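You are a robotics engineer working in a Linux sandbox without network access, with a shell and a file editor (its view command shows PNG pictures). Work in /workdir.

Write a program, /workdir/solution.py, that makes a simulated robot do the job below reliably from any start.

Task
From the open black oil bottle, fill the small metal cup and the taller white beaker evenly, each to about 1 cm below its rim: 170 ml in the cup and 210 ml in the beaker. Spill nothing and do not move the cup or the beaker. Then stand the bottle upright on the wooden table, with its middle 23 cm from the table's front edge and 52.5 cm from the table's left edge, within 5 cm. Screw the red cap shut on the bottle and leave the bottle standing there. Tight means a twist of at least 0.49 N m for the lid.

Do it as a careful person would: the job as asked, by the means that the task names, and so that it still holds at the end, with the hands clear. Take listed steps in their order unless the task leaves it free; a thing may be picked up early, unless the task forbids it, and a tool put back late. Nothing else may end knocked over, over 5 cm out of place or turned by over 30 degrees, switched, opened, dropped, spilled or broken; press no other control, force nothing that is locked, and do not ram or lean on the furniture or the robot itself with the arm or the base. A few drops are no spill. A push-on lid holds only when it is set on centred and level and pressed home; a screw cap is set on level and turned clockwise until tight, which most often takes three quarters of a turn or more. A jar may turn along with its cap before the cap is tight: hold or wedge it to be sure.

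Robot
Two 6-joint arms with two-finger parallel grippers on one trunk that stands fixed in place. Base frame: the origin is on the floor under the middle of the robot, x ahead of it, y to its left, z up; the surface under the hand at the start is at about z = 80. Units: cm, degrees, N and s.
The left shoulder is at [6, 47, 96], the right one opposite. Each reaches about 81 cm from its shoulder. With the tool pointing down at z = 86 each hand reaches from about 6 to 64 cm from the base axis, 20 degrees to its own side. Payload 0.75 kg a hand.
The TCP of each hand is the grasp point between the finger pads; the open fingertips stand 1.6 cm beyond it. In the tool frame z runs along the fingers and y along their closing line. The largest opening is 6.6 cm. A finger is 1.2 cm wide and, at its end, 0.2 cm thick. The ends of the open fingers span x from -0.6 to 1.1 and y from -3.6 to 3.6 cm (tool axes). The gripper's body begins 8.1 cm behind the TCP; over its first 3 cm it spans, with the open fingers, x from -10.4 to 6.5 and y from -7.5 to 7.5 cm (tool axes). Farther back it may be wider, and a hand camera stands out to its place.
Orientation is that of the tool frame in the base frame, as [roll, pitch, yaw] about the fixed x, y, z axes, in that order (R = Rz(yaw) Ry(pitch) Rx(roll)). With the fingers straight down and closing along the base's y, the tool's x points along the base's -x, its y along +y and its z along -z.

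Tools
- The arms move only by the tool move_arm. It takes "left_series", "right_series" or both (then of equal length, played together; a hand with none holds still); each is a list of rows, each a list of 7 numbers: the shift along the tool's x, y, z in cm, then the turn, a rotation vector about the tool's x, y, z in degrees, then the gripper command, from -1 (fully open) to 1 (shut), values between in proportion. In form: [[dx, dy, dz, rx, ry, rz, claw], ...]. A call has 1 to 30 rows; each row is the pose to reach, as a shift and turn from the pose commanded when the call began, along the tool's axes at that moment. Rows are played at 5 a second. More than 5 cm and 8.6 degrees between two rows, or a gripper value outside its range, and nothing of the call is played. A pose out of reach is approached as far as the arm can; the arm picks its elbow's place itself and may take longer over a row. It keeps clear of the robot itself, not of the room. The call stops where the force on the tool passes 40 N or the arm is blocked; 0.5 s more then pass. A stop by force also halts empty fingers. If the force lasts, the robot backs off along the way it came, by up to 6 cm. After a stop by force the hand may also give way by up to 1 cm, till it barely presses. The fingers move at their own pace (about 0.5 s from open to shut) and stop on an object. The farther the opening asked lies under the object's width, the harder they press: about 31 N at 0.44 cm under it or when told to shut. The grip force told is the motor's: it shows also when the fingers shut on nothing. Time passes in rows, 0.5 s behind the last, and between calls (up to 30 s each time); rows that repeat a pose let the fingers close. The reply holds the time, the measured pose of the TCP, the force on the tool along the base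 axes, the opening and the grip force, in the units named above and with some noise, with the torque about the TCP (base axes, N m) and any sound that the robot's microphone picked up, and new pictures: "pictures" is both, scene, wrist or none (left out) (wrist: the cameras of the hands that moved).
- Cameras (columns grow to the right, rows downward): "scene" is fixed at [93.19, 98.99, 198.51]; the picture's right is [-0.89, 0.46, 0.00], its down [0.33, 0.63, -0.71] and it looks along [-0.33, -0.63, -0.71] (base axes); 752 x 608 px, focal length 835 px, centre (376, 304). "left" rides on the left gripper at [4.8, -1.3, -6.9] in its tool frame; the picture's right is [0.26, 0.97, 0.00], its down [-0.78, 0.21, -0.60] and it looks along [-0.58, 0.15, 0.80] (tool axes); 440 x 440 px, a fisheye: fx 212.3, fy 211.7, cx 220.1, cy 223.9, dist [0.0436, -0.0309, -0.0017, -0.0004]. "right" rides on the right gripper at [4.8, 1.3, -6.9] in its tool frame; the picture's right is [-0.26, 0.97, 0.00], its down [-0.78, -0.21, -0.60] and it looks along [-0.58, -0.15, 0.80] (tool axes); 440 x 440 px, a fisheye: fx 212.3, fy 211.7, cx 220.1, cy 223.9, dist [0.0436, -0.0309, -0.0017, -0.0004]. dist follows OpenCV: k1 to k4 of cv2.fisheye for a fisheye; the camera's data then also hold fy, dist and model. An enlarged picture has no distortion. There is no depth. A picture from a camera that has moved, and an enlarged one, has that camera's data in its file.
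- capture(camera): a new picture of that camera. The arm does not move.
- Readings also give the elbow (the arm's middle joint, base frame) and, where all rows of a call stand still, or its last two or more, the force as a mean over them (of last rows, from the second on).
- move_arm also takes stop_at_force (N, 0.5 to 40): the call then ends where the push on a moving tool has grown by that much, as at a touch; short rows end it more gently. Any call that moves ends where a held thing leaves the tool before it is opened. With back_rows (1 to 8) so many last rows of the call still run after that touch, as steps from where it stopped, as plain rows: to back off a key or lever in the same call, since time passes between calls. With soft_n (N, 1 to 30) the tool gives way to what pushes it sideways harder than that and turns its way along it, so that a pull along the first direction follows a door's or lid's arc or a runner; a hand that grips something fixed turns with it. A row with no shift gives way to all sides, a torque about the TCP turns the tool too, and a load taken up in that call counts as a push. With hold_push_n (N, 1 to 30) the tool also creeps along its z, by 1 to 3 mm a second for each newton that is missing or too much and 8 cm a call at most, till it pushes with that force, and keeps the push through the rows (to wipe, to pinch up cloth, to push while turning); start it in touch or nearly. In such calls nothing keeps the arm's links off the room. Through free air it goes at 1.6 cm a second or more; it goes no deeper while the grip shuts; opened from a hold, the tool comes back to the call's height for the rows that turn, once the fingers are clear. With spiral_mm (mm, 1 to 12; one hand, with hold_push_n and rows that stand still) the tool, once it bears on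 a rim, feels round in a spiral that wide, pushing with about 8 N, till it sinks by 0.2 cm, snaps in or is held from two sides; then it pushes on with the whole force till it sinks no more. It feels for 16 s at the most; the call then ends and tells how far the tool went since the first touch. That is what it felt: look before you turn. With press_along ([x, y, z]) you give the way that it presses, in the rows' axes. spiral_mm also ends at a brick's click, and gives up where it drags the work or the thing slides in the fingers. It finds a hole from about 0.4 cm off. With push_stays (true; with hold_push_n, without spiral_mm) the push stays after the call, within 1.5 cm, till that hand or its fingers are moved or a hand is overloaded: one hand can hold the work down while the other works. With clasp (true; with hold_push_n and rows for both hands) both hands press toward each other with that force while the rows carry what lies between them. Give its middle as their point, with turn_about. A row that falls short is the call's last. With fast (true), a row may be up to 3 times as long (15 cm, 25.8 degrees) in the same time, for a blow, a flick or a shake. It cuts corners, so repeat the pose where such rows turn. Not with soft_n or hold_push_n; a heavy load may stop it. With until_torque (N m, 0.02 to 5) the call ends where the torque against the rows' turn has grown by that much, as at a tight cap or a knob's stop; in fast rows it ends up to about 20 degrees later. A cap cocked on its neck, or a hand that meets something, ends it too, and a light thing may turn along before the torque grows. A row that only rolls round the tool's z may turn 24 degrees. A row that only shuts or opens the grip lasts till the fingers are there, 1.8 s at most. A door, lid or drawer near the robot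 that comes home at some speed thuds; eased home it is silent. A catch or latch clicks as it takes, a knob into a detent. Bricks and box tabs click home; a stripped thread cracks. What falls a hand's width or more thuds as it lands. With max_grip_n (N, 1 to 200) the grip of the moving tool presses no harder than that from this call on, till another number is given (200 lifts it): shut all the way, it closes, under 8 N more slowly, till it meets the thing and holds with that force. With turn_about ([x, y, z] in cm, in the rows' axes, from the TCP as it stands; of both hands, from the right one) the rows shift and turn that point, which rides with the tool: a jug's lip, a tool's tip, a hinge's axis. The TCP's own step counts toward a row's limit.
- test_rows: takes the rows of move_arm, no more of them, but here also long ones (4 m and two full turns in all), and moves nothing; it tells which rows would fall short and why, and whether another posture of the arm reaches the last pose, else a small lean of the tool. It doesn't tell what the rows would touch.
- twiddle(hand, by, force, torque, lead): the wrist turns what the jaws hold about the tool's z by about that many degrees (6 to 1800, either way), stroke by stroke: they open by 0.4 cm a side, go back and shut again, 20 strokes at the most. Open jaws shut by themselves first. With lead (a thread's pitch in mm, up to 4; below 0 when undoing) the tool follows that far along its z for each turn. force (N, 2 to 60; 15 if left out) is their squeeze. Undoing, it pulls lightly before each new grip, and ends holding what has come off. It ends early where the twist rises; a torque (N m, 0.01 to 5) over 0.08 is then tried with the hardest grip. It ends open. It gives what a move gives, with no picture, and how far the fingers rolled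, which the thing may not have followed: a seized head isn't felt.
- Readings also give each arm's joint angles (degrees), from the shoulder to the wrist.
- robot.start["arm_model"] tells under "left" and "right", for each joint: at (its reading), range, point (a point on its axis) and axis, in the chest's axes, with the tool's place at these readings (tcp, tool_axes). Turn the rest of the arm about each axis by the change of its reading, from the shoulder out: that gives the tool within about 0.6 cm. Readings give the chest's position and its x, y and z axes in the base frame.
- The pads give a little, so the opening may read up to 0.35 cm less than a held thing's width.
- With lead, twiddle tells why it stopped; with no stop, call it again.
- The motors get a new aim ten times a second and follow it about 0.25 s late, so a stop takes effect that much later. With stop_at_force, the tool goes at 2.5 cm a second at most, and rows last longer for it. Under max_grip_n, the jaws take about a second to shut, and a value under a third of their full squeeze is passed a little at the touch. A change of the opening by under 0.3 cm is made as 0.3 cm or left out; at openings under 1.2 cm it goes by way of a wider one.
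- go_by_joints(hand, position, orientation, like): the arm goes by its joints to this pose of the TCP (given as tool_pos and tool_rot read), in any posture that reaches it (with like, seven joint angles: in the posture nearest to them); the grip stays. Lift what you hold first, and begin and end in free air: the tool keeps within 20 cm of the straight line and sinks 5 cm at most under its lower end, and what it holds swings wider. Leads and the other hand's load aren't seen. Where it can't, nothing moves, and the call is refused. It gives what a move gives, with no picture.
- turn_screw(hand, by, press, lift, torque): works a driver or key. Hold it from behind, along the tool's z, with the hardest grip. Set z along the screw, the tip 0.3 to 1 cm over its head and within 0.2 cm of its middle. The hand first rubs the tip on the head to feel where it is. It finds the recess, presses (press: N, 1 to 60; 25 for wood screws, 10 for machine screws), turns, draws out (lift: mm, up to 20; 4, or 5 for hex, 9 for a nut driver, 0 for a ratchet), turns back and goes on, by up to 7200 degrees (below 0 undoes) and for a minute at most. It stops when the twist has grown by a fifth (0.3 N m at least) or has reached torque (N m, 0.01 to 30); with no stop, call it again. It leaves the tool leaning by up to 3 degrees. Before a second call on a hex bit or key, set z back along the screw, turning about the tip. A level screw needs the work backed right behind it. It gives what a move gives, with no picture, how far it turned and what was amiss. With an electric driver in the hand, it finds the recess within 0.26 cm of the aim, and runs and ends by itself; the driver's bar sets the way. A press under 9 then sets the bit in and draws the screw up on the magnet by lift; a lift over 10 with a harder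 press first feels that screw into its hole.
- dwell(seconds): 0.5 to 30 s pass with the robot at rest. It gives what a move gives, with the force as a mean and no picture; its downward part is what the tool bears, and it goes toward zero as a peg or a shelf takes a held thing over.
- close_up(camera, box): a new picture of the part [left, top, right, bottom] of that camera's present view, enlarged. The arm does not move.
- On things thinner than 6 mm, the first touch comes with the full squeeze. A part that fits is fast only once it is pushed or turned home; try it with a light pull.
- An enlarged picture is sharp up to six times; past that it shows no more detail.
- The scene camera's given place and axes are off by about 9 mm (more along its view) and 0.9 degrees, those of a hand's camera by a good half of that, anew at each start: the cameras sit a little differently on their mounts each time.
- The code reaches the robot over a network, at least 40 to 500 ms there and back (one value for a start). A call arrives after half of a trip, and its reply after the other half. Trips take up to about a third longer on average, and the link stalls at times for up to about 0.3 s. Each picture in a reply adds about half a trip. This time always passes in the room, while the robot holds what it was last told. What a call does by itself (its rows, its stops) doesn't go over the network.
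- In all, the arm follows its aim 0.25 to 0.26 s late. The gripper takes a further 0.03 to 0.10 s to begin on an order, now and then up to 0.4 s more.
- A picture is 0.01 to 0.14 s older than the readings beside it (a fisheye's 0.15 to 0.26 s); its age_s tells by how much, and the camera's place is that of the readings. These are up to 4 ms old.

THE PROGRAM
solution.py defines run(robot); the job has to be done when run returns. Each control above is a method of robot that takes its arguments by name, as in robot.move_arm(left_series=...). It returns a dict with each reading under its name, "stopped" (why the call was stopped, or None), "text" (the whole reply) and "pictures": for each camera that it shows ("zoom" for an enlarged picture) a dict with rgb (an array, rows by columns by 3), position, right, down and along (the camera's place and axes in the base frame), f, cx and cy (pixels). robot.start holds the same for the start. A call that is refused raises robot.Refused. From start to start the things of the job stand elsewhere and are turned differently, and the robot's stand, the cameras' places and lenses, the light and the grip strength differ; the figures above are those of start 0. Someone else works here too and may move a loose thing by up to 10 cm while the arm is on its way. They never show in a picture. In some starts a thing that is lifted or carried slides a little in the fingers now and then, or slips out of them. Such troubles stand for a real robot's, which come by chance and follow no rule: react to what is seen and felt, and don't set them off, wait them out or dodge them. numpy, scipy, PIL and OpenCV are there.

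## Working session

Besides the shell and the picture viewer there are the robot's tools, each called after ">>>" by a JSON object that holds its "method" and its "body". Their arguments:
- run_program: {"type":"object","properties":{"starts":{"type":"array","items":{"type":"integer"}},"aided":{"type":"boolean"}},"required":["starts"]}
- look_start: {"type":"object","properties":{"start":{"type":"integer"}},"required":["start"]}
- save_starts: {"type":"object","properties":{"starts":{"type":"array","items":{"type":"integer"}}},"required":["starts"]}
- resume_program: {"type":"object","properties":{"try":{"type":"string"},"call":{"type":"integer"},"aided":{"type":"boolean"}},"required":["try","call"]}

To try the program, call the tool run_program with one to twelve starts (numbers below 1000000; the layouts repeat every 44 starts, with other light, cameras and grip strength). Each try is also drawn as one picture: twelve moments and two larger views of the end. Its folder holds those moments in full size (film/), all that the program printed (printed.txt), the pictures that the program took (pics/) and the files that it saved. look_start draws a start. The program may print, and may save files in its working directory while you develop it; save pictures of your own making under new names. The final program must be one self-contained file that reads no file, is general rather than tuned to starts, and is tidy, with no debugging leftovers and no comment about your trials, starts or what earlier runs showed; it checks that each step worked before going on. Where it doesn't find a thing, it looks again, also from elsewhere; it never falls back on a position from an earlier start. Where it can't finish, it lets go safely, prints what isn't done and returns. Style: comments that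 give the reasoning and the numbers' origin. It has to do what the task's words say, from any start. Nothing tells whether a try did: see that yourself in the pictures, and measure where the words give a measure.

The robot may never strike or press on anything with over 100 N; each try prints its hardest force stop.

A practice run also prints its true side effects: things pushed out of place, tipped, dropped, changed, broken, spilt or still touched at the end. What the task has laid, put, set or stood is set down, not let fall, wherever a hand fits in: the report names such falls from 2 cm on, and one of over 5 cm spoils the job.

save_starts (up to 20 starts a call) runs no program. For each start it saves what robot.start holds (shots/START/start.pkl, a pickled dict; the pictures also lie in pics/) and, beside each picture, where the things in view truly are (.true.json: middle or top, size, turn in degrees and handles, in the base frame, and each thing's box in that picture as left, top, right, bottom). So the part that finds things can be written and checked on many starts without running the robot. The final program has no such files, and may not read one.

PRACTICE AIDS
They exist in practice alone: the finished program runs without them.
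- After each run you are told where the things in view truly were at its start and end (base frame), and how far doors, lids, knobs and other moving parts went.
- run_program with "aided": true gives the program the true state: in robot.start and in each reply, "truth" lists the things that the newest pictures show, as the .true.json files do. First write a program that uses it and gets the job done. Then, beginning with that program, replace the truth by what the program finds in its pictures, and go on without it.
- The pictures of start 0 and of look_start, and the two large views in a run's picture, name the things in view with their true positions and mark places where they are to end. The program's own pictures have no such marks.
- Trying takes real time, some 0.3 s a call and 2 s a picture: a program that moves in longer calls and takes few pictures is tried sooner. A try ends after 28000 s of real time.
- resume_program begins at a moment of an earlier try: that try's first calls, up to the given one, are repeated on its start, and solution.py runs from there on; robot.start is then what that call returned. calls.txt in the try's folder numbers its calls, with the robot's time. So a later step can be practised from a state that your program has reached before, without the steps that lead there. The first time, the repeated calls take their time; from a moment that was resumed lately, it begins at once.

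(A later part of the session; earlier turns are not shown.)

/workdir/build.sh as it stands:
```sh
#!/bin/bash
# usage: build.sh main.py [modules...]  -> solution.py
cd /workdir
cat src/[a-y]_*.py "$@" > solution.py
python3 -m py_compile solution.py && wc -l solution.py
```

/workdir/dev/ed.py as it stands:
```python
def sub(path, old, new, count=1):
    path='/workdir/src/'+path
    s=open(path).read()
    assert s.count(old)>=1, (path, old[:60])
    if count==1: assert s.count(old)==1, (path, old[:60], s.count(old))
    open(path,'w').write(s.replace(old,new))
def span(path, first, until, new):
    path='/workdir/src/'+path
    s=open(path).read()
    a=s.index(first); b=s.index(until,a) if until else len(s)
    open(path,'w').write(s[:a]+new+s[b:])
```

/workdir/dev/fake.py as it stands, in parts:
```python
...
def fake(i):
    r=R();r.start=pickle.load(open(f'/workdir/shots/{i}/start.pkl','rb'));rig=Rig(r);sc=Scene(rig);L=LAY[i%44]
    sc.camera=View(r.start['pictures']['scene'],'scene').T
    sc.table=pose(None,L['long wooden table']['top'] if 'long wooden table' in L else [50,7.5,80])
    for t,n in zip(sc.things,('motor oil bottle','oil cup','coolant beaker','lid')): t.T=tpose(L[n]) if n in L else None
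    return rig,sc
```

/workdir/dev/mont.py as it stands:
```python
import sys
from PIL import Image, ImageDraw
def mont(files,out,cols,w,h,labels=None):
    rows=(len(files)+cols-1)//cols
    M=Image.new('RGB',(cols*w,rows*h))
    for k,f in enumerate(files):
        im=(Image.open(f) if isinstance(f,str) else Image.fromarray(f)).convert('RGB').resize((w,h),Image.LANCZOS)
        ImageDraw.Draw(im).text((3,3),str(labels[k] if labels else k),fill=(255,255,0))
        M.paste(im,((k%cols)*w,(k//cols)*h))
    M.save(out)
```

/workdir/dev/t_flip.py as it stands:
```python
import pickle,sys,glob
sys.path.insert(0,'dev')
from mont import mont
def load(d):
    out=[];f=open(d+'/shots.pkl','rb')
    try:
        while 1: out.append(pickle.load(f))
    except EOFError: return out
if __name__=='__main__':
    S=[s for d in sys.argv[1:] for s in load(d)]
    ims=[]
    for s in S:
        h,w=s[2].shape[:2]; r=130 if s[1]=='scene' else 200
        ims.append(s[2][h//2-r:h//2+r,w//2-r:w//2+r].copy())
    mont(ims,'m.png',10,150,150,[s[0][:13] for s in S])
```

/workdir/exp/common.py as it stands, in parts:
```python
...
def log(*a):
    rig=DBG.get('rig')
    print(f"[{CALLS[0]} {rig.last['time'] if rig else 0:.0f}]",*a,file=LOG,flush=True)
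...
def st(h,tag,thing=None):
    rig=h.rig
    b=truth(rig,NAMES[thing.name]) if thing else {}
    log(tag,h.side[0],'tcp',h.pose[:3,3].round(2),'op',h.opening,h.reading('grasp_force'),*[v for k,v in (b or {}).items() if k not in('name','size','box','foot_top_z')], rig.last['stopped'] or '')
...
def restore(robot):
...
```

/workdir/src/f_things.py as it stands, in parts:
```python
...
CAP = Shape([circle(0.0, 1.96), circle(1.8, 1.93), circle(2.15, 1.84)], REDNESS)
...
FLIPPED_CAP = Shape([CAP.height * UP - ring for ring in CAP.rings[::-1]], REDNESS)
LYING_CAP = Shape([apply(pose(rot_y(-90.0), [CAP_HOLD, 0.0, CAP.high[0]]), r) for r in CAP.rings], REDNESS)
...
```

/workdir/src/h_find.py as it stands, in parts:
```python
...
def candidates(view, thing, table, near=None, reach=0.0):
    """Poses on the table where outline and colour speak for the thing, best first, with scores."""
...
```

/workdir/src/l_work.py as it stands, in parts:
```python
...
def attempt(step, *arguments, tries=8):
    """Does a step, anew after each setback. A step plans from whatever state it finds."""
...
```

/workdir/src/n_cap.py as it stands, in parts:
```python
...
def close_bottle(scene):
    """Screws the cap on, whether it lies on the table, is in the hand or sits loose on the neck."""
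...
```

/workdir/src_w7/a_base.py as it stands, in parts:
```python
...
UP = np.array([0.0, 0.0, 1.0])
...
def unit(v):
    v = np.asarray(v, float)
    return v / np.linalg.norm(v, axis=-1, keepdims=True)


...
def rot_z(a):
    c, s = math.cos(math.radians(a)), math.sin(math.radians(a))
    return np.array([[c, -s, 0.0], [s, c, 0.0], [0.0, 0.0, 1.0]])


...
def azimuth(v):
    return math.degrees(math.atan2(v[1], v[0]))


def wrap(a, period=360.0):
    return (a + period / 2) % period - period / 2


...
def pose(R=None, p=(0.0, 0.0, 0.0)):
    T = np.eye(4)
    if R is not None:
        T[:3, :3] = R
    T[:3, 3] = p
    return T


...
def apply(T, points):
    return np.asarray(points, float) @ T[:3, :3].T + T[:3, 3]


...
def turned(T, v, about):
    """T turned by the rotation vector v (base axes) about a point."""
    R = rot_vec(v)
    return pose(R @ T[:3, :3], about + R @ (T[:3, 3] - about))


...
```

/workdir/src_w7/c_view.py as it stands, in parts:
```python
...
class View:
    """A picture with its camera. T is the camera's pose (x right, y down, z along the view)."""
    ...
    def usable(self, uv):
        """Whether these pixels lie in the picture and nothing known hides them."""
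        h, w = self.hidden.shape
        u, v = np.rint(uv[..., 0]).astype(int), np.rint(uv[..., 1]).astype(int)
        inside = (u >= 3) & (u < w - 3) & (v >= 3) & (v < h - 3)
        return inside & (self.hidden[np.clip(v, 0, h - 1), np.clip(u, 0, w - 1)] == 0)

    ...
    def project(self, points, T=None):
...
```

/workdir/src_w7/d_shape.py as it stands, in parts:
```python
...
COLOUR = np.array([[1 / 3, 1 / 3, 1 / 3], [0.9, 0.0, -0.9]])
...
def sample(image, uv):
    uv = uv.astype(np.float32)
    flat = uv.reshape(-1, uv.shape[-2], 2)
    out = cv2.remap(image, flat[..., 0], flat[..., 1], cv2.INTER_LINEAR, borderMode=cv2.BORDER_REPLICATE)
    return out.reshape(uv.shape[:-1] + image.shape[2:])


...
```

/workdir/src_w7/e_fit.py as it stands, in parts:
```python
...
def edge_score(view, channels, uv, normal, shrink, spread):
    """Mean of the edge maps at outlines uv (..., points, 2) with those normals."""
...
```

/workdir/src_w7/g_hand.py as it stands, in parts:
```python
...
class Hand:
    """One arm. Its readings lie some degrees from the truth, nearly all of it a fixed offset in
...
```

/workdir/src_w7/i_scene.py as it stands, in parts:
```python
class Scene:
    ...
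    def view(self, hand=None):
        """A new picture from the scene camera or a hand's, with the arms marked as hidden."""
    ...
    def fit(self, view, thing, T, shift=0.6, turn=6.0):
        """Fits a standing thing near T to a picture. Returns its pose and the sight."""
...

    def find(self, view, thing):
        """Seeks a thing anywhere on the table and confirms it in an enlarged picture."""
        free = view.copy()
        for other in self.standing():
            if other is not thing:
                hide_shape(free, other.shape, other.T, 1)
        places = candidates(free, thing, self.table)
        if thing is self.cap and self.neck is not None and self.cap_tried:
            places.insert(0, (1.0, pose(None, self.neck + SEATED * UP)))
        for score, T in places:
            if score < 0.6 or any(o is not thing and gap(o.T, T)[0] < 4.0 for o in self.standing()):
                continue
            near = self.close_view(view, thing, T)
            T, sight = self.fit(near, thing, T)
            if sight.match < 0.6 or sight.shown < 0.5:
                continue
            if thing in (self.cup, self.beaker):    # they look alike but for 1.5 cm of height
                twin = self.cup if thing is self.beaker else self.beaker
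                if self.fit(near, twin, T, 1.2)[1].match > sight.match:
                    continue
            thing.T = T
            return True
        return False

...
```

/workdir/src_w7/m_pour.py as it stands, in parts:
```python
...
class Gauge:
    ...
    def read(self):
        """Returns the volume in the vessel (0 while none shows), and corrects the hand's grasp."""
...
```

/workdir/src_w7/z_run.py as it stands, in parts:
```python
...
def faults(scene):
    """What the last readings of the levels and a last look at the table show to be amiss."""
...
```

>>> {"method": "run_program", "body": {"starts": [564,566,568,569,570,540], "aided": true}}

```text
start 564: the program ran to its end; ended at 223 s after 131 calls; force stops 0; side effects: none; picture: runs/042_start564/film.png
truly, at the start (base frame, cm): motor oil bottle middle [44.8, 0.8, 91.1], turned -72.0 degrees; oil cup middle [63.4, -10.7, 83.8], turned 6.0 degrees; coolant beaker middle [35.0, -25.7, 84.5], turned 70.0 degrees; long wooden table top [50.0, 7.5, 80.0], turned 90.0 degrees; lid middle [29.0, 5.7, 81.1], turned 90.0 degrees
truly, at the end (base frame, cm): motor oil bottle middle [44.8, 0.8, 91.1], turned -72.0 degrees; oil cup middle [63.4, -10.7, 83.8], turned 6.0 degrees; coolant beaker middle [35.0, -25.7, 84.5], turned 70.0 degrees; long wooden table top [50.0, 7.5, 80.0], turned 90.0 degrees; lid middle [48.6, 40.4, 82.0], turned 170.0 degrees

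start 566: the program ran to its end; ended at 215 s after 129 calls; force stops 0; side effects: none; picture: runs/042_start566/film.png
truly, at the start (base frame, cm): motor oil bottle middle [28.7, 5.4, 91.1], turned -171.0 degrees; oil cup middle [50.6, -17.5, 83.8], turned -121.0 degrees; coolant beaker middle [32.1, -14.4, 84.5], turned -142.0 degrees; long wooden table top [50.0, 2.5, 80.0], turned 90.0 degrees; lid middle [23.8, 13.0, 81.1], turned 90.0 degrees
truly, at the end (base frame, cm): motor oil bottle middle [28.7, 5.4, 91.1], turned -171.0 degrees; oil cup middle [50.6, -17.5, 83.8], turned -121.0 degrees; coolant beaker middle [32.1, -14.4, 84.5], turned -142.0 degrees; long wooden table top [50.0, 2.5, 80.0], turned 90.0 degrees

start 568: the program ran to its end; ended at 241 s after 131 calls; force stops 0; side effects: none; picture: runs/042_start568/film.png
truly, at the start (base frame, cm): motor oil bottle middle [33.9, -14.6, 91.1], turned 86.0 degrees; oil cup middle [55.9, -15.9, 83.8], turned -94.0 degrees; coolant beaker middle [43.6, -41.5, 84.5], turned -70.0 degrees; long wooden table top [50.0, 7.5, 80.0], turned 90.0 degrees; lid middle [29.0, -1.2, 81.1], turned 90.0 degrees
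truly, at the end (base frame, cm): motor oil bottle middle [33.9, -14.6, 91.1], turned 86.0 degrees; oil cup middle [55.9, -15.9, 83.8], turned -94.0 degrees; coolant beaker middle [43.6, -41.5, 84.5], turned -70.0 degrees; long wooden table top [50.0, 7.5, 80.0], turned 90.0 degrees

start 569: the program ran to its end; ended at 219 s after 131 calls; force stops 0; side effects: none; picture: runs/042_start569/film.png
truly, at the start (base frame, cm): motor oil bottle middle [46.8, 1.6, 91.1], turned 119.0 degrees; oil cup middle [62.8, -11.1, 83.8], turned 117.0 degrees; coolant beaker middle [33.5, -7.9, 84.5], turned 91.0 degrees; long wooden table top [50.0, 7.5, 80.0], turned 90.0 degrees; lid middle [29.0, 10.3, 81.1], turned 90.0 degrees
truly, at the end (base frame, cm): motor oil bottle middle [46.8, 1.6, 91.1], turned 119.0 degrees; oil cup middle [62.8, -11.1, 83.8], turned 117.0 degrees; coolant beaker middle [33.5, -7.9, 84.5], turned 91.0 degrees; long wooden table top [50.0, 7.5, 80.0], turned 90.0 degrees; lid middle [50.0, 30.6, 82.0], turned 170.0 degrees

start 570: the program crashed; ended at 24 s after 17 calls; force stops 0; side effects: none; picture: runs/042_start570/film.png
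truly, at the start (base frame, cm): motor oil bottle middle [24.5, -11.0, 91.1], turned 137.0 degrees; oil cup middle [52.2, -20.7, 83.8], turned 53.0 degrees; coolant beaker middle [40.6, -20.9, 84.5], turned -60.0 degrees; long wooden table top [50.0, 2.5, 80.0], turned 90.0 degrees; lid middle [29.0, 4.3, 81.1], turned 90.0 degrees
truly, at the end (base frame, cm): motor oil bottle middle [24.5, -11.0, 91.1], turned 137.0 degrees; oil cup middle [52.2, -20.7, 83.8], turned 53.0 degrees; coolant beaker middle [40.6, -20.9, 84.5], turned -60.0 degrees; long wooden table top [50.0, 2.5, 80.0], turned 90.0 degrees; lid middle [29.0, 4.3, 81.1], turned 90.0 degrees
Traceback (most recent call last):
  File "solution.py", line 2618, in run
    snap(scene,'up')
    ~~~~^^^^^^^^^^^^
  File "solution.py", line 2608, in snap
    view=scene.close_view(scene.view(h), cap, cap.T)
  File "solution.py", line 1201, in close_view
    near = self.rig.zoom(view, thing.corners(T), margin)
                               ~~~~~~~~~~~~~^^^
  File "solution.py", line 1050, in corners
    return apply(self.T if T is None else T, np.concatenate(rings if self.round else rings[2::3]))
  File "solution.py", line 81, in apply
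    return np.asarray(points, float) @ T[:3, :3].T + T[:3, 3]
                                       ~^^^^^^^^
TypeError: 'NoneType' object is not subscriptable

start 540: the program ran to its end; ended at 245 s after 129 calls; force stops 0; side effects: none; picture: runs/042_start540/film.png
truly, at the start (base frame, cm): motor oil bottle middle [32.3, -18.6, 91.1], turned -105.0 degrees; oil cup middle [59.5, -18.6, 83.8], turned -126.0 degrees; coolant beaker middle [37.2, -37.4, 84.5], turned -92.0 degrees; long wooden table top [55.0, 2.5, 80.0], turned 90.0 degrees
truly, at the end (base frame, cm): motor oil bottle middle [32.3, -18.6, 91.1], turned -105.0 degrees; oil cup middle [59.5, -18.6, 83.8], turned -126.0 degrees; coolant beaker middle [37.2, -37.4, 84.5], turned -92.0 degrees; long wooden table top [55.0, 2.5, 80.0], turned 90.0 degrees
```

```bash
cd /workdir && grep -h "SETB\|SNAP\|TEXT" runs/042_start*/log.txt | sed 's/l tcp.*op//' | cut -c1-150; sed -i "s/mont(ims,'m.png',10/mont(ims,'m.png',8/" dev/t_flip.py; python3 dev/t_flip.py runs/042_start{564,566,568,569,540}
```

```text
[21 22] SNAP up believed [34.1  0.6 81.1]  6.61 0.1 
[58 98] SNAP lie_open_back believed [48.1 21.2 82. ]  6.61 0.1 [47.7, 21.2, 82.0] 171.0 90 False 
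[94 174] SNAP down believed [35.5 36.1 81.1]  6.58 0.1 [35.3, 35.8, 81.1] 63.0 180 False 
[129 244] SNAP lie_top_back believed [38.6 24.3 82. ]  6.61 0.0 [38.6, 23.9, 82.0] 10.0 90 False 
[20 21] SNAP up believed [29.2  5.2 81.1]  6.61 0.1 [29.0, 5.7, 81.1] 90.0 0 False 
[58 90] SNAP lie_open_back believed [41.3 20.3 82. ]  6.61 0.0 [41.0, 21.5, 82.0] 130.0 90 False 
[95 156] SNAP down believed [45.  39.5 81.1]  6.61 0.0 [45.0, 40.2, 81.1] 84.0 180 False 
[131 223] SNAP lie_top_back believed [48.1 39.6 82. ]  6.61 0.2 [48.6, 40.4, 82.0] 170.0 90 False 
[21 19] SNAP up believed [23.8 12.9 81.1]  6.6 0.0 [23.8, 13.0, 81.1] 90.0 0 False 
[58 84] SNAP lie_open_back believed [33.7 24.6 82. ]  6.6 0.1 [33.8, 24.9, 82.0] -69.0 90 False 
[93 144] SNAP down believed [37.7 23.5 81.1]  6.6 0.2 [37.7, 23.8, 81.1] 60.0 180 False 
[129 215] SNAP lie_top_back believed [33.7 19.  82. ]  6.6 0.0 [33.9, 19.0, 82.0] 91.0 90 False 
[21 19] SNAP up believed [29.1 -1.2 81.1]  6.6 0.0 [29.0, -1.2, 81.1] 90.0 0 False 
[59 99] SNAP lie_open_back believed [36.5 12.7 82. ]  6.6 0.0 [37.0, 12.5, 82.0] -68.0 90 False 
[96 171] SNAP down believed [35.2 38.1 81.1]  6.6 0.0 [35.4, 37.9, 81.1] -138.0 180 False 
[131 240] SNAP lie_top_back believed [44.8 28.3 82. ]  6.56 0.1 [45.1, 28.4, 82.0] 9.0 89 False 
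[20 24] SNAP up believed [29.  10.3 81.1]  6.6 0.1 [29.0, 10.3, 81.1] 90.0 0 False 
[57 88] SNAP lie_open_back believed [41.7 38.2 82. ]  6.6 0.0 [41.0, 38.1, 82.0] 171.0 90 False 
[93 152] SNAP down believed [35.4 18.5 81.1]  6.55 0.1 [35.1, 17.7, 81.1] -146.0 180 False 
[131 218] SNAP lie_top_back believed [49.7 31.4 82. ]  6.58 0.0 [50.0, 30.6, 82.0] 170.0 90 False 
```

View /workdir/m.png

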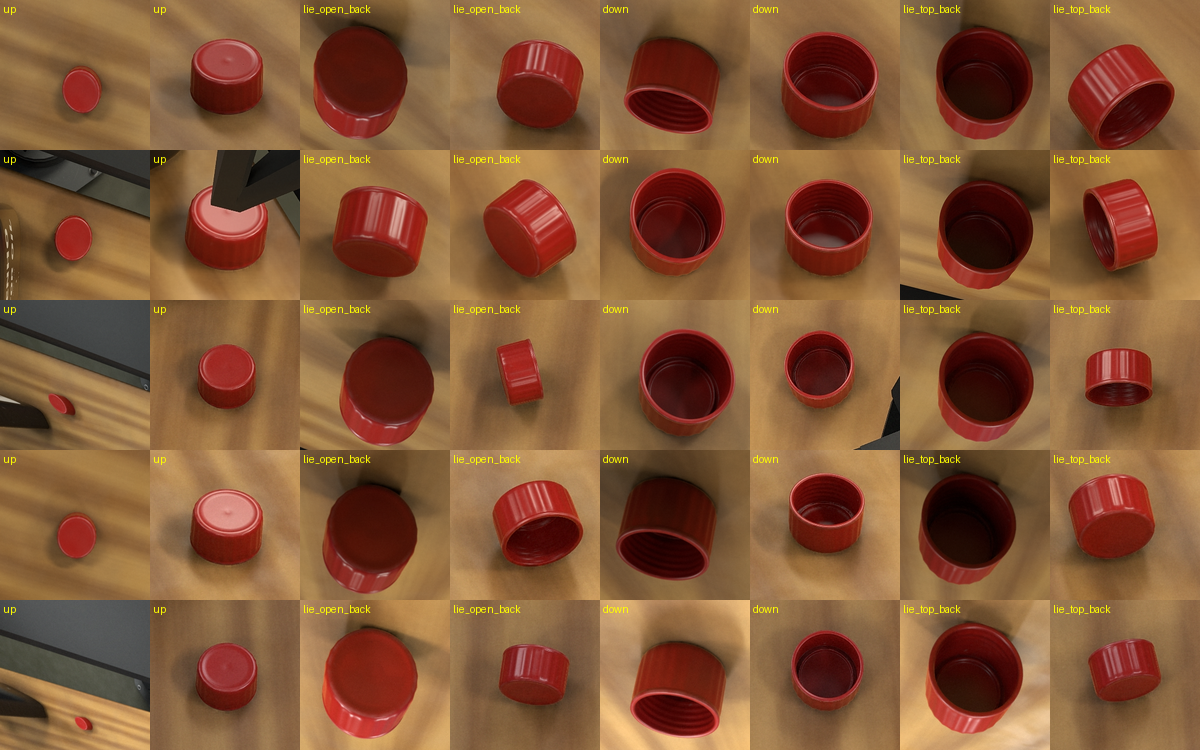

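```bash
cd /workdir && cat dev/lib.py | head -30; python3 - <<'EOF'
exec(open('dev/ed.py').read())
sub('i_scene.py','''    def find(self, view, thing):''','''    def fit_fallen_cap(self, view, T):
        """Like fit, for a cap that may rest on either end or on its side; it sets the cap's shape."""
        cap, fits = self.cap, []
        for cap.shape, yaw in [(CAP, 0)] + [(LYING_CAP, yaw) for yaw in range(0, 180, 30)]:
            fits.append(self.fit(view, cap, pose(rot_z(yaw), T[:3, 3]), 1.0, 12.0))
        T, sight = max(fits, key=lambda fit: fit[1].match)
        cap.shape = sight.shape
        DBG['fits'] = [round(fit[1].match, 2) for fit in fits]  #DBG
        # Of the two ends, the one that faces the camera; an open one is darker than its rim.
        ends = [apply(T, ring) for ring in (cap.shape.rings[0], cap.shape.rings[-1])]
        top = (ends[1] - ends[0]).mean(0) @ (view.T[:3, 3] - ends[0].mean(0)) > 0
        middle, out = ends[int(top)].mean(0), unit(ends[int(top)] - ends[int(top)].mean(0))
        uv = view.project(middle + np.multiply.outer([0.9, 1.15, 1.4, 1.78, 1.82], out))
        red = np.where(view.usable(uv), sample(view.pixels, uv)[..., 0], np.nan)
        DBG['dark'] = np.nanmedian(red[:3]) / np.nanmedian(red[3:]), np.nanpercentile(red[:3],25) / np.nanpercentile(red[3:],25), np.nanmedian(np.nanmin(red[:3],0)/np.nanmax(red[3:],0)), top  #DBG
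        return T, sight

    def find(self, view, thing):''')
EOF
cat > dev/t_fall.py <<'EOF'
exec(open('/workdir/dev/fake.py').read())
import sys,glob; sys.path.insert(0,'dev')
from t_flip import load
DBG={}
rig,sc=fake(0)
for d in sorted(glob.glob('runs/04[12]_start*')):
    for tag,camera,rgb,f,c,T,hidden,capT,table,tr,off in load(d):
        if camera!='scene' and len(sys.argv)<2: continue
        v=View(dict(rgb=rgb,f=f[0],cx=c[0]+.5,cy=c[1]+.5,right=T[:3,0],down=T[:3,1],along=T[:3,2],position=T[:3,3]),camera); v.hidden=hidden
        mid=capT[:3,3]+[0,0,1.96 if 'lie' in tag else 1.07]
        ray=unit(mid-T[:3,3]); p=mid+ray*(81.07-mid[2])/ray[2]; p[2]=80
        t0=time.time(); F,s=sc.fit_fallen_cap(v,pose(None,p+[0.2,-0.2,0]))
        if 'lie' in tag:
            topdir=-capT[:3,0]*(1 if tag=='lie_top_back' else -1); facing=topdir@-ray
        else: facing=(1 if tag=='up' else -1)*-ray[2]
        print(d[-3:],camera,f'{tag:14}','lying' if s.shape is LYING_CAP else 'end  ',DBG['fits'],round(s.shown,2),'closed' if facing>0 else 'OPEN  ',round(abs(facing),2),np.round(DBG['dark'],2),(F-capT)[:2,3].round(1),round(wrap(azimuth(F[:3,0])-azimuth(capT[:3,0]),180)) if 'lie' in tag else '',round(time.time()-t0,1))
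EOF
./build.sh exp/common.py src/z_run.py; python3 dev/t_fall.py
```

```text
import glob,pickle,json,sys,time
log=lambda *a:None
dump=log
exec(''.join(open(f).read() for f in sorted(glob.glob('/workdir/src/[a-y]_*.py'))))
from PIL import Image
sys.path.insert(0,'/workdir/dev')
from mont import mont
np.set_printoptions(suppress=True,precision=2,linewidth=200)
def load_view(path,camera=None):
    d=json.load(open(path[:-4]+'.json'));d['rgb']=np.array(Image.open(path).convert('RGB'))
    return View(d,camera or path[:-4].split('_')[-1])
def tpose(t):
    c=t['centre'];return pose(rot_z(t['yaw']),[c[0],c[1],80.0])
def bright(v,g=0.7): return np.ascontiguousarray((255*(v.rgb/255.)**g).astype(np.uint8))
def draw(im,v,shape,T,col=(0,255,0),r=1):
    p,_=shape.outline(apply(inverse(T),v.T[:3,3]),150)
    for u in v.project(apply(T,p)): cv2.circle(im,tuple(np.int32(u*16)),r*16,col,-1,cv2.LINE_AA,4)
    return im
2676 solution.py
532 scene up             end   [np.float64(1.0), np.float64(0.6), np.float64(0.84), np.float64(0.84), np.float64(0.77), np.float64(0.52), np.float64(0.56)] 1.0 closed 0.76 [1.24 1.27 1.15 1.  ] [ 0. -0.]  0.1
532 scene lie_open_back  lying [np.float64(0.36), np.float64(0.74), np.float64(0.74), np.float64(0.9), np.float64(0.9), np.float64(0.89), np.float64(0.71)] 1.0 closed 0.54 [0.99 1.06 0.94 0.  ] [-0.8  0.1] -2 0.1
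532 scene down           end   [np.float64(0.93), np.float64(0.53), np.float64(0.76), np.float64(0.75), np.float64(0.42), np.float64(0.43), np.float64(0.42)] 1.0 OPEN   0.8 [0.5  0.71 0.42 1.  ] [ 0.3 -0.5]  0.1
532 scene lie_top_back   lying [np.float64(0.32), np.float64(0.56), np.float64(0.56), np.float64(1.0), np.float64(1.0), np.float64(1.0), np.float64(0.55)] 1.0 OPEN   0.46 [0.63 0.67 0.6  0.  ] [0.4 0.4] -2 0.1
532 scene up             end   [np.float64(1.0), np.float64(0.4), np.float64(0.7), np.float64(0.72), np.float64(0.51), np.float64(0.47), np.float64(0.53)] 1.0 closed 0.83 [1.01 1.02 0.97 1.  ] [ 0.4 -0.1]  0.1
551 scene up             end   [np.float64(1.0), np.float64(0.57), np.float64(1.0), np.float64(1.0), np.float64(1.0), np.float64(0.6), np.float64(0.58)] 1.0 closed 0.73 [1.29 1.35 1.16 1.  ] [-0. -0.]  0.1
551 scene lie_open_back  lying [np.float64(0.93), np.float64(0.45), np.float64(1.0), np.float64(1.0), np.float64(1.0), np.float64(0.5), np.float64(0.48)] 1.0 OPEN   0.66 [0.58 0.6  0.5  0.  ] [ 0.3 -1. ] -1 0.1
551 scene down           end   [np.float64(0.96), np.float64(0.49), np.float64(0.79), np.float64(0.78), np.float64(0.72), np.float64(0.42), np.float64(0.47)] 1.0 OPEN   0.77 [0.47 0.63 0.4  1.  ] [ 0.7 -0.9]  0.1
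551 scene lie_top_back   lying [np.float64(0.4), np.float64(0.61), np.float64(0.6), np.float64(1.0), np.float64(1.0), np.float64(1.0), np.float64(0.62)] 1.0 OPEN   0.54 [0.58 0.67 0.52 0.  ] [ 0.9 -0.5] -2 0.1
551 scene up             end   [np.float64(1.0), np.float64(0.56), np.float64(0.75), np.float64(0.75), np.float64(0.56), np.float64(0.53), np.float64(0.5)] 1.0 closed 0.81 [1.12 1.17 1.03 1.  ] [ 1.  -0.6]  0.1
540 scene up             end   [np.float64(1.0), np.float64(0.47), np.float64(0.48), np.float64(0.69), np.float64(0.69), np.float64(0.48), np.float64(0.56)] 1.0 closed 0.84 [1.01 1.1  0.97 1.  ] [-0. -0.]  0.2
540 scene lie_open_back  lying [np.float64(0.42), np.float64(0.49), np.float64(0.61), np.float64(0.96), np.float64(0.96), np.float64(0.97), np.float64(0.44)] 1.0 closed 0.4 [0.99 1.05 0.94 0.  ] [-0.4 -0.1] 2 0.2
540 scene down           end   [np.float64(1.0), np.float64(0.46), np.float64(0.31), np.float64(0.49), np.float64(0.4), np.float64(0.46), np.float64(0.44)] 1.0 OPEN   0.95 [0.47 0.89 0.42 1.  ] [-0.  -0.4]  0.1
540 scene lie_top_back   lying [np.float64(0.42), np.float64(0.34), np.float64(0.41), np.float64(0.97), np.float64(0.96), np.float64(0.97), np.float64(0.97)] 1.0 closed 0.37 [0.98 1.06 0.95 0.  ] [ 0.2 -0.9] 0 0.1
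564 scene up             end   [np.float64(1.0), np.float64(0.58), np.float64(0.82), np.float64(0.82), np.float64(0.44), np.float64(0.55), np.float64(0.49)] 1.0 closed 0.65 [1.1  1.13 1.06 1.  ] [0. 0.]  0.1
564 scene lie_open_back  end   [np.float64(0.92), np.float64(0.89), np.float64(0.92), np.float64(0.89), np.float64(0.54), np.float64(0.55), np.float64(0.42)] 1.0 closed 0.69 [1.04 1.2  1.01 1.  ] [-0.6  0.2] -40 0.1
564 scene down           end   [np.float64(0.86), np.float64(0.74), np.float64(0.76), np.float64(0.75), np.float64(0.46), np.float64(0.48), np.float64(0.43)] 1.0 OPEN   0.79 [0.57 0.93 0.48 1.  ] [0.2 0.3]  0.1
564 scene lie_top_back   lying [np.float64(0.42), np.float64(0.54), np.float64(0.53), np.float64(1.0), np.float64(1.0), np.float64(1.0), np.float64(0.49)] 1.0 OPEN   0.44 [0.61 0.65 0.58 0.  ] [0.9 0.6] -1 0.1
566 scene up             end   [np.float64(1.0), np.float64(0.6), np.float64(1.0), np.float64(1.0), np.float64(1.0), np.float64(0.55), np.float64(0.51)] 0.77 closed 0.74 [1.18 1.22 1.07 1.  ] [0. 0.]  0.1
566 scene lie_open_back  lying [np.float64(0.37), np.float64(0.94), np.float64(0.94), np.float64(0.94), np.float64(0.52), np.float64(0.52), np.float64(0.41)] 1.0 closed 0.45 [0.97 1.04 0.96 0.  ] [-0.   0.2] 0 0.1
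566 scene down           end   [np.float64(0.92), np.float64(0.47), np.float64(0.71), np.float64(0.71), np.float64(0.71), np.float64(0.51), np.float64(0.4)] 1.0 OPEN   0.81 [0.53 0.76 0.49 1.  ] [-0.1  0.1]  0.1
566 scene lie_top_back   lying [np.float64(0.25), np.float64(1.0), np.float64(1.0), np.float64(0.54), np.float64(0.54), np.float64(0.35), np.float64(0.94)] 1.0 OPEN   0.28 [0.72 0.72 0.64 0.  ] [ 0.2 -0.2] 1 0.1
568 scene up             end   [np.float64(1.0), np.float64(0.49), np.float64(0.51), np.float64(0.45), np.float64(0.73), np.float64(0.72), np.float64(0.51)] 1.0 closed 0.82 [0.99 1.06 0.92 1.  ] [ 0. -0.]  0.1
568 scene lie_open_back  lying [np.float64(0.25), np.float64(0.85), np.float64(0.85), np.float64(0.95), np.float64(0.38), np.float64(0.37), np.float64(0.86)] 1.0 closed 0.07 [1.04 1.12 0.96 0.  ] [ 0.5 -0.2] 2 0.1
568 scene down           end   [np.float64(0.99), np.float64(0.45), np.float64(0.31), np.float64(0.48), np.float64(0.51), np.float64(0.48), np.float64(0.47)] 0.74 OPEN   0.95 [0.46 0.65 0.36 1.  ] [ 0.4 -0.4]  0.1
568 scene lie_top_back   lying [np.float64(0.42), np.float64(0.45), np.float64(0.44), np.float64(1.0), np.float64(1.0), np.float64(1.0), np.float64(1.0)] 1.0 OPEN   0.4 [0.7  0.72 0.64 0.  ] [0.5 0.1] 0 0.1
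569 scene up             end   [np.float64(1.0), np.float64(0.61), np.float64(1.0), np.float64(1.0), np.float64(1.0), np.float64(0.57), np.float64(0.62)] 1.0 closed 0.69 [1.28 1.32 1.18 1.  ] [-0.  0.]  0.1
569 scene lie_open_back  lying [np.float64(0.44), np.float64(0.58), np.float64(0.58), np.float64(1.0), np.float64(1.0), np.float64(1.0), np.float64(0.58)] 1.0 OPEN   0.57 [0.64 0.69 0.6  0.  ] [-0.6 -0.6] 1 0.1
569 scene down           end   [np.float64(0.98), np.float64(0.46), np.float64(0.87), np.float64(0.9), np.float64(0.88), np.float64(0.5), np.float64(0.5)] 1.0 OPEN   0.73 [0.49 0.74 0.42 1.  ] [-0.4 -0.9]  0.1
569 scene lie_top_back   lying [np.float64(0.56), np.float64(0.59), np.float64(0.62), np.float64(0.95), np.float64(0.95), np.float64(0.93), np.float64(0.46)] 1.0 closed 0.6 [1.01 1.05 0.94 0.  ] [ 0.4 -1.4] -2 0.1<string>:1231: RuntimeWarning: All-NaN slice encountered
```

```bash
cd /workdir && python3 - <<'EOF'
exec(open('dev/ed.py').read())
span('i_scene.py','    def fit_fallen_cap','    def find(self, view, thing):','''    def fit_fallen_cap(self, view, T):
        """Like fit, for a cap that may rest on either end or on its side; it sets the cap's shape.
        These can have the same outline, but not the same rim round the end that faces the camera."""
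        cap, fits = self.cap, []
        for cap.shape, yaw in [(CAP, 0)] + [(LYING_CAP, yaw) for yaw in range(0, 180, 30)]:
            F, sight = self.fit(view, cap, pose(rot_z(yaw), T[:3, 3]), 1.0, 12.0)
            mouth, top = (apply(F, cap.shape.rings[i]) for i in (0, -1))
            top_shows = (top - mouth).mean(0) @ (view.T[:3, 3] - top.mean(0)) > 0
            end = top if top_shows else mouth
            rings = view.project(end.mean(0) + np.multiply.outer([0.9, 1.15, 1.4, 1.8, 1.87], unit(end - end.mean(0))))
            along = unit(np.roll(rings[-1], 1, 0) - np.roll(rings[-1], -1, 0))
            rim = edge_score(view, COLOUR, rings[-1], along[:, ::-1] * [1, -1], 2, 3)
            # An open end has under 0.72 of its rim's red, a closed one over 0.97.
            red, seen = sample(view.pixels, rings)[..., 0], view.usable(rings).all(0)
            is_open = seen.any() and np.median(red[:3, seen]) < 0.85 * np.median(red[3:, seen])
            fits.append((sight.match + rim, F, sight, is_open == top_shows))
            DBG.setdefault('fits', []).append((round(float(sight.match), 2), round(float(rim), 2)))  #DBG
        _, T, sight, reverse = max(fits, key=lambda fit: fit[0])
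        cap.shape = FLIPPED_CAP if reverse and sight.shape is CAP else sight.shape
        if reverse:
            T = turned(T, 180.0 * UP, apply(T, cap.shape.middle))
        return T, sight

''')
s=open('dev/t_fall.py').read()
s=s[:s.index("        if 'lie' in tag:")]+'''        want={'up':CAP,'down':FLIPPED_CAP}.get(tag,LYING_CAP)
        a=round(wrap(azimuth(F[:3,0])-azimuth(capT[:3,0])-(180 if tag=='lie_open_back' else 0))) if 'lie' in tag else 0
        fits=DBG.pop('fits')
        print(d[-3:],camera,f'{tag:14}','ok   ' if sc.cap.shape is want and abs(a)<10 else 'WRONG',a,fits[0],max(fits[1:],key=sum),round(s.shown,2))
'''
open('dev/t_fall.py','w').write(s)
EOF
python3 dev/t_fall.py all | sort -k2,2 -s
```

```text
532 left up             ok    0 (1.0, 0.75) (0.58, 0.3) 1.0
532 left lie_open_back  ok    -8 (0.44, 0.27) (0.6, 0.5) 1.0
532 left down           ok    0 (0.76, 0.86) (0.44, 0.38) 1.0
532 left lie_top_back   WRONG -10 (0.35, 0.16) (0.57, 0.49) 1.0
532 left up             ok    0 (0.66, 0.71) (0.38, 0.45) 1.0
551 left up             ok    0 (0.98, 0.81) (0.46, 0.3) 1.0
551 left lie_open_back  WRONG -178 (0.51, 0.29) (0.9, 0.7) 1.0
551 left down           ok    0 (0.85, 0.74) (0.32, 0.38) 1.0
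551 left lie_top_back   ok    -1 (0.44, 0.4) (1.0, 0.78) 1.0
551 left up             ok    0 (1.0, 0.63) (0.41, 0.48) 1.0
540 left up             ok    0 (0.99, 0.76) (0.82, 0.56) 1.0
540 left lie_open_back  ok    -2 (0.56, 0.32) (0.88, 0.68) 1.0
540 left down           ok    0 (0.77, 0.91) (0.45, 0.48) 1.0
540 left lie_top_back   ok    -2 (0.56, 0.38) (0.82, 0.73) 1.0
564 left up             ok    0 (0.82, 0.78) (0.5, 0.22) 1.0
564 left lie_open_back  ok    1 (0.5, 0.31) (0.67, 0.54) 1.0
564 left down           ok    0 (0.62, 0.88) (0.43, 0.41) 1.0
564 left lie_top_back   ok    7 (0.45, 0.42) (0.65, 0.64) 1.0
566 left up             ok    0 (1.0, 0.83) (0.37, 0.27) 1.0
566 left lie_open_back  ok    -2 (0.32, 0.22) (0.81, 0.48) 1.0
566 left down           ok    0 (0.84, 0.69) (0.61, 0.27) 1.0
566 left lie_top_back   ok    2 (0.41, 0.39) (0.69, 0.68) 1.0
568 left up             ok    0 (1.0, 0.76) (0.76, 0.52) 1.0
568 left lie_open_back  ok    -9 (0.55, 0.33) (0.72, 0.5) 1.0
568 left down           ok    0 (0.92, 0.77) (0.54, 0.29) 1.0
568 left lie_top_back   ok    -4 (0.41, 0.4) (0.67, 0.75) 1.0
569 left up             ok    0 (1.0, 0.77) (0.44, 0.24) 1.0
569 left lie_open_back  ok    -6 (0.54, 0.3) (0.67, 0.51) 1.0
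569 left down           ok    0 (0.69, 0.85) (0.5, 0.35) 1.0
569 left lie_top_back   ok    -3 (0.47, 0.35) (0.82, 0.6) 1.0
532 scene up             ok    0 (1.0, 0.82) (0.84, 0.32) 1.0
532 scene lie_open_back  ok    -2 (0.36, 0.21) (0.9, 0.61) 1.0
532 scene down           ok    0 (0.93, 0.8) (0.76, 0.33) 1.0
532 scene lie_top_back   ok    -2 (0.32, 0.31) (1.0, 0.79) 1.0
532 scene up             ok    0 (1.0, 0.79) (0.72, 0.22) 1.0
551 scene up             ok    0 (1.0, 0.83) (1.0, 0.44) 1.0
551 scene lie_open_back  ok    0 (0.93, 0.51) (1.0, 0.83) 1.0
551 scene down           ok    0 (0.96, 0.81) (0.79, 0.52) 1.0
551 scene lie_top_back   ok    -2 (0.4, 0.3) (1.0, 0.82) 1.0
551 scene up             ok    0 (1.0, 0.81) (0.75, 0.3) 1.0
540 scene up             ok    0 (1.0, 0.79) (0.69, 0.31) 1.0
540 scene lie_open_back  ok    2 (0.42, 0.25) (0.96, 0.61) 1.0
540 scene down           ok    0 (1.0, 0.84) (0.49, 0.34) 1.0
540 scene lie_top_back   ok    1 (0.42, 0.23) (0.97, 0.58) 1.0
564 scene up             ok    0 (1.0, 0.8) (0.82, 0.43) 1.0
564 scene lie_open_back  ok    1 (0.92, 0.42) (0.92, 0.67) 1.0
564 scene down           ok    0 (0.86, 0.81) (0.76, 0.34) 1.0
564 scene lie_top_back   ok    -1 (0.42, 0.38) (1.0, 0.8) 1.0
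566 scene up             ok    0 (1.0, 0.67) (1.0, 0.46) 0.77
566 scene lie_open_back  ok    0 (0.37, 0.21) (0.94, 0.66) 1.0
566 scene down           ok    0 (0.92, 0.77) (0.71, 0.35) 1.0
566 scene lie_top_back   ok    1 (0.25, 0.34) (1.0, 0.74) 1.0
568 scene up             ok    0 (1.0, 0.81) (0.73, 0.32) 1.0
568 scene lie_open_back  ok    2 (0.25, 0.28) (0.95, 0.66) 1.0
568 scene down           ok    0 (0.99, 0.71) (0.51, 0.28) 0.74
568 scene lie_top_back   ok    0 (0.42, 0.35) (1.0, 0.78) 1.0
569 scene up             ok    0 (1.0, 0.81) (1.0, 0.47) 1.0
569 scene lie_open_back  ok    1 (0.44, 0.3) (1.0, 0.83) 1.0
569 scene down           ok    0 (0.98, 0.82) (0.9, 0.62) 1.0
569 scene lie_top_back   ok    1 (0.56, 0.27) (0.95, 0.67) 1.0
```

```bash
cd /workdir && python3 - <<'EOF'
exec(open('dev/ed.py').read())
sub('i_scene.py','''        places = candidates(free, thing, self.table)
        if thing is self.cap and self.neck is not None and self.cap_tried:
''','''        fallen = thing is self.cap and thing.fallen
        if fallen:
            thing.shape = CAP
        places = candidates(free, thing, self.table)
        if thing is self.cap and self.neck is not None and (self.cap_tried or fallen):
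''')
sub('i_scene.py','''            T, sight = self.fit(near, thing, T)
            if sight.match < 0.6 or sight.shown < 0.5:''','''            T, sight = self.fit_fallen_cap(near, T) if fallen else self.fit(near, thing, T)
            if fallen: log('fallen', view.camera, round(score, 2), T[:3, 3].round(1), round(sight.shown, 2), DBG.pop('fits'))  #DBG
            if sight.match < 0.6 or sight.shown < 0.5:''')
EOF
cat > exp/e72.py <<'EOF'
def run(robot):
    scene = restore(robot)
    attempt(close_bottle, scene)
    for hand in (scene.rig.left, scene.rig.right):
        attempt(free_hand, scene, hand)
    log('END', faults(scene))
EOF
./build.sh exp/common.py runs/040_start551/ck_stood_247.txt exp/e72.py
```

```text
2636 solution.py
```

>>> {"method": "resume_program", "body": {"try": "040_start551", "call": 247, "aided": true}}

```text
start 551: the program crashed; ended at 449 s after 77 calls; force stops 0; side effects: oil bottle is still touched; picture: runs/043_start551/film.png
truly, at the start (base frame, cm): motor oil bottle middle [33.0, -5.4, 91.1], turned -175.0 degrees; oil cup middle [48.1, -3.3, 83.8], turned 98.0 degrees; coolant beaker middle [53.8, -18.7, 84.5], turned -96.0 degrees; long wooden table top [50.0, 7.5, 80.0], turned 90.0 degrees; lid middle [29.0, 8.7, 81.1], turned 90.0 degrees
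truly, at the end (base frame, cm): motor oil bottle middle [42.7, 7.5, 91.2], turned -98.0 degrees; oil cup middle [48.1, -3.3, 83.8], turned 98.0 degrees; coolant beaker middle [53.8, -18.7, 84.5], turned -96.0 degrees; long wooden table top [50.0, 7.5, 80.0], turned 90.0 degrees; lid middle [42.6, 7.7, 101.6], turned -43.0 degrees
Traceback (most recent call last):
  File "solution.py", line 2635, in run
    attempt(free_hand, scene, hand)
            ^^^^^^^^^
NameError: name 'free_hand' is not defined
```

```bash
cd /workdir && cut -c1-200 runs/043_start551/log.txt
```

```text
[247 306] stroke 13 55.18740253236629
[247 306] travel left 0 23 [ 51.  14.  75. -13.  57.  23.]
[248 311]    TEXT move_arm stopped in row 18 (left hand): the held thing left the tool; the commanded pose is now the measured one ['heard: thud']
[251 314] SETBACK close_bottle the cap slipped out of the fingers
[253 314] fallen scene 1.0 [ 42.7   8.7 100.8] 0.2 [(0.58, 0.31), (0.0, 0.25), (0.0, 0.25), (0.0, 0.25), (0.0, 0.25), (0.0, 0.25), (0.0, 0.25)]
[254 314] fallen scene 1.19 [47.5 21.5 80. ] 1.0 [(1.0, 0.76), (0.51, 0.24), (0.51, 0.19), (0.71, 0.27), (0.73, 0.27), (0.49, 0.26), (0.54, 0.26)]
[255 314] right_cap ['CAP'] [47.5 21.5 80. ] 0 [(0.92, 55.0), (0.92, 55.0), (0.92, 55.0), (0.91, 55.0), (0.89, 55.0), (0.87, 55.0)]
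[256 314] cap 55.0 [0.92, 0.92, 0.92, 0.91]
[256 314] travel left 0 11 [ 15.  19. 105.  44.  45. -89.]
[263 322] sight cap 1.0 1.0 [ 0.08 -0.01] 0.0
[266 329] at l tcp [47.55 21.68 82.38] op 6.59 0.1 [48.4, 21.5, 81.1] -172.0 0 False 
[267 330] shut l tcp [47.54 21.68 82.38] op 3.84 29.0 [48.5, 21.5, 81.1] -172.0 0 False 
[268 333] lifted l tcp [47.59 21.77 84.2 ] op 3.84 29.2 [48.5, 21.6, 82.9] -172.0 0 True 
[268 333] stroke 13 54.840300441247535
[268 333] travel left 0 19 [ 51.  14.  76. -13.  57.  23.]
[273 339] mouth 0.98 1.0 [-0.25  0.22  0.36] cap 1.00 0.71 [-0.1  0.  -0.1  0.3]
[278 345] mouth 0.96 0.77 [-0.28  0.24  0.34] cap 1.00 0.71 [-0.1  0.  -0.1  0.3]
[284 355] close [-0.04  0.05 -0.02] l tcp [ 41.04   7.89 105.25] op 3.82 27.6 [42.3, 7.7, 104.0] -133.0 0 True 
[291 367] sunk 2.11 [ 0.33 -0.14] l tcp [ 41.4    7.69 103.16] op 3.82 28.9 [42.6, 7.5, 101.9] -133.0 1 True 
[291 367] sunk at last 2.11 l tcp [ 41.4    7.69 103.16] op 3.82 28.9 [42.6, 7.5, 101.9] -133.0 1 True 
[297 382] 15:-0.06(0.04/-0.03/3.82) 30:-0.01(0.06/0.05/3.82) 45:0.01(0.02/0.0/3.82) 60:-0.04(0.05/-0.06/3.82) 75:-0.09(0.07/-0.15/3.82) 90:0.21(-0.13/0.25/3.82) l tcp [ 41.84   7.85 103.08] op 3.82 29
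[306 406] 105:-0.00(0.01/-0.02/3.85) 120:0.03(-0.02/0.01/3.85) 135:0.07(-0.02/0.11/3.85) 150:0.10(-0.02/0.16/3.85) 165:0.18(-0.11/0.25/3.85) 180:0.20(-0.18/0.23/3.85) l tcp [ 41.7    7.79 102.73] op 3
[317 433] 195:0.03(-0.06/0.03/3.78) 210:0.03(0.0/0.08/3.78) 225:-0.15(0.13/-0.14/3.78) 240:0.10(-0.06/0.15/3.78) 255:0.18(-0.11/0.28/3.78) 270:0.83(-0.65/1.04/3.78) l tcp [ 41.89   7.69 102.49] op 3.7
[321 444] 285:0.83(-0.7/0.99/3.78) l tcp [ 41.73   7.76 102.6 ] op 3.78 27.1 [42.7, 7.6, 101.6] -44.0 1 True 
```

```bash
cd /workdir && cat > exp/e72.py <<'EOF'
def run(robot):
    scene = restore(robot)
    import os
    k = int.from_bytes(os.urandom(1), 'big') / 255
    old = Hand.drive
    Hand.drive = lambda s, path, speed=14.0, **o: old(s, path, speed=speed * (0.8 + 0.3 * k), **o)
    try:
        close_bottle(scene)
    except Setback as e:
        log('SETBACK', e)
        Hand.drive = old
        attempt(fetch_cap, scene)
        st(scene.rig.left, 'FETCHED', scene.cap)
EOF
./build.sh exp/common.py runs/040_start551/ck_stood_247.txt exp/e72.py
```

```text
2643 solution.py
```

>>> {"method": "resume_program", "body": {"try": "040_start551", "call": 247, "aided": true}}

```text
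start 551: the program crashed; ended at 313 s after 13 calls; force stops 0; side effects: oil bottle is still touched; picture: runs/044_start551/film.png
truly, at the start (base frame, cm): motor oil bottle middle [33.0, -5.4, 91.1], turned -175.0 degrees; oil cup middle [48.1, -3.3, 83.8], turned 98.0 degrees; coolant beaker middle [53.8, -18.7, 84.5], turned -96.0 degrees; long wooden table top [50.0, 7.5, 80.0], turned 90.0 degrees; lid middle [29.0, 8.7, 81.1], turned 90.0 degrees
truly, at the end (base frame, cm): motor oil bottle middle [42.8, 7.5, 91.2], turned -97.0 degrees; oil cup middle [48.1, -3.3, 83.8], turned 98.0 degrees; coolant beaker middle [53.8, -18.7, 84.5], turned -96.0 degrees; long wooden table top [50.0, 7.5, 80.0], turned 90.0 degrees; lid middle [22.3, 50.2, 81.1], turned -41.0 degrees
Traceback (most recent call last):
  File "solution.py", line 2638, in run
    close_bottle(scene)
    ~~~~~~~~~~~~^^^^^^^
  File "solution.py", line 2535, in close_bottle
    seat_cap(scene, stroke[first])
    ~~~~~~~~^^^^^^^^^^^^^^^^^^^^^^
  File "solution.py", line 2430, in seat_cap
    travel(scene, hand, above[-1:] if above else [])
    ~~~~~~^^^^^^^^^^^^^^^^^^^^^^^^^^^^^^^^^^^^^^^^^^
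  File "solution.py", line 1825, in travel
    go_along(hand, way[:n])
    ~~~~~~~~^^^^^^^^^^^^^^^
  File "solution.py", line 1797, in go_along
    check_hold(hand)
    ~~~~~~~~~~^^^^^^
  File "solution.py", line 1967, in check_hold
    raise Setback(f"the {thing.name} slipped out of the fingers")
<run_path>.Setback: the cap slipped out of the fingers

During handling of the above exception, another exception occurred:

Traceback (most recent call last):
  File "solution.py", line 2642, in run
    attempt(fetch_cap, scene)
    ~~~~~~~^^^^^^^^^^^^^^^^^^
  File "solution.py", line 1787, in attempt
    raise Unfinished(str(why))
<run_path>.Unfinished: the left arm finds no way
```

>>> {"method": "resume_program", "body": {"try": "040_start551", "call": 247, "aided": true}}

```text
start 551: the program crashed; ended at 314 s after 13 calls; force stops 0; side effects: oil bottle is still touched; picture: runs/045_start551/film.png
truly, at the start (base frame, cm): motor oil bottle middle [33.0, -5.4, 91.1], turned -175.0 degrees; oil cup middle [48.1, -3.3, 83.8], turned 98.0 degrees; coolant beaker middle [53.8, -18.7, 84.5], turned -96.0 degrees; long wooden table top [50.0, 7.5, 80.0], turned 90.0 degrees; lid middle [29.0, 8.7, 81.1], turned 90.0 degrees
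truly, at the end (base frame, cm): motor oil bottle middle [42.8, 7.5, 91.2], turned -97.0 degrees; oil cup middle [48.1, -3.3, 83.8], turned 98.0 degrees; coolant beaker middle [53.8, -18.7, 84.5], turned -96.0 degrees; long wooden table top [50.0, 7.5, 80.0], turned 90.0 degrees; lid middle [43.2, 37.5, 81.1], turned -31.0 degrees
Traceback (most recent call last):
  File "solution.py", line 2638, in run
    close_bottle(scene)
    ~~~~~~~~~~~~^^^^^^^
  File "solution.py", line 2535, in close_bottle
    seat_cap(scene, stroke[first])
    ~~~~~~~~^^^^^^^^^^^^^^^^^^^^^^
  File "solution.py", line 2430, in seat_cap
    travel(scene, hand, above[-1:] if above else [])
    ~~~~~~^^^^^^^^^^^^^^^^^^^^^^^^^^^^^^^^^^^^^^^^^^
  File "solution.py", line 1825, in travel
    go_along(hand, way[:n])
    ~~~~~~~~^^^^^^^^^^^^^^^
  File "solution.py", line 1797, in go_along
    check_hold(hand)
    ~~~~~~~~~~^^^^^^
  File "solution.py", line 1967, in check_hold
    raise Setback(f"the {thing.name} slipped out of the fingers")
<run_path>.Setback: the cap slipped out of the fingers

During handling of the above exception, another exception occurred:

Traceback (most recent call last):
  File "solution.py", line 2642, in run
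    attempt(fetch_cap, scene)
    ~~~~~~~^^^^^^^^^^^^^^^^^^
  File "solution.py", line 1787, in attempt
    raise Unfinished(str(why))
<run_path>.Unfinished: the left arm finds no way
```

>>> {"method": "resume_program", "body": {"try": "040_start551", "call": 247, "aided": true}}

```text
start 551: the program ran to its end; ended at 424 s after 54 calls; force stops 0; side effects: oil bottle is still touched; picture: runs/046_start551/film.png
truly, at the start (base frame, cm): motor oil bottle middle [33.0, -5.4, 91.1], turned -175.0 degrees; oil cup middle [48.1, -3.3, 83.8], turned 98.0 degrees; coolant beaker middle [53.8, -18.7, 84.5], turned -96.0 degrees; long wooden table top [50.0, 7.5, 80.0], turned 90.0 degrees; lid middle [29.0, 8.7, 81.1], turned 90.0 degrees
truly, at the end (base frame, cm): motor oil bottle middle [42.8, 7.4, 91.2], turned -99.0 degrees; oil cup middle [48.1, -3.3, 83.8], turned 98.0 degrees; coolant beaker middle [53.8, -18.7, 84.5], turned -96.0 degrees; long wooden table top [50.0, 7.5, 80.0], turned 90.0 degrees; lid middle [42.7, 7.4, 101.6], turned -97.0 degrees
```

>>> {"method": "resume_program", "body": {"try": "040_start551", "call": 247, "aided": true}}

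```text
start 551: the program ran to its end; ended at 421 s after 52 calls; force stops 0; side effects: oil bottle is still touched; picture: runs/047_start551/film.png
truly, at the start (base frame, cm): motor oil bottle middle [33.0, -5.4, 91.1], turned -175.0 degrees; oil cup middle [48.1, -3.3, 83.8], turned 98.0 degrees; coolant beaker middle [53.8, -18.7, 84.5], turned -96.0 degrees; long wooden table top [50.0, 7.5, 80.0], turned 90.0 degrees; lid middle [29.0, 8.7, 81.1], turned 90.0 degrees
truly, at the end (base frame, cm): motor oil bottle middle [43.8, 6.8, 91.2], turned -99.0 degrees; oil cup middle [48.1, -3.3, 83.8], turned 98.0 degrees; coolant beaker middle [53.8, -18.7, 84.5], turned -96.0 degrees; long wooden table top [50.0, 7.5, 80.0], turned 90.0 degrees; lid middle [43.9, 6.7, 101.6], turned -92.0 degrees
```

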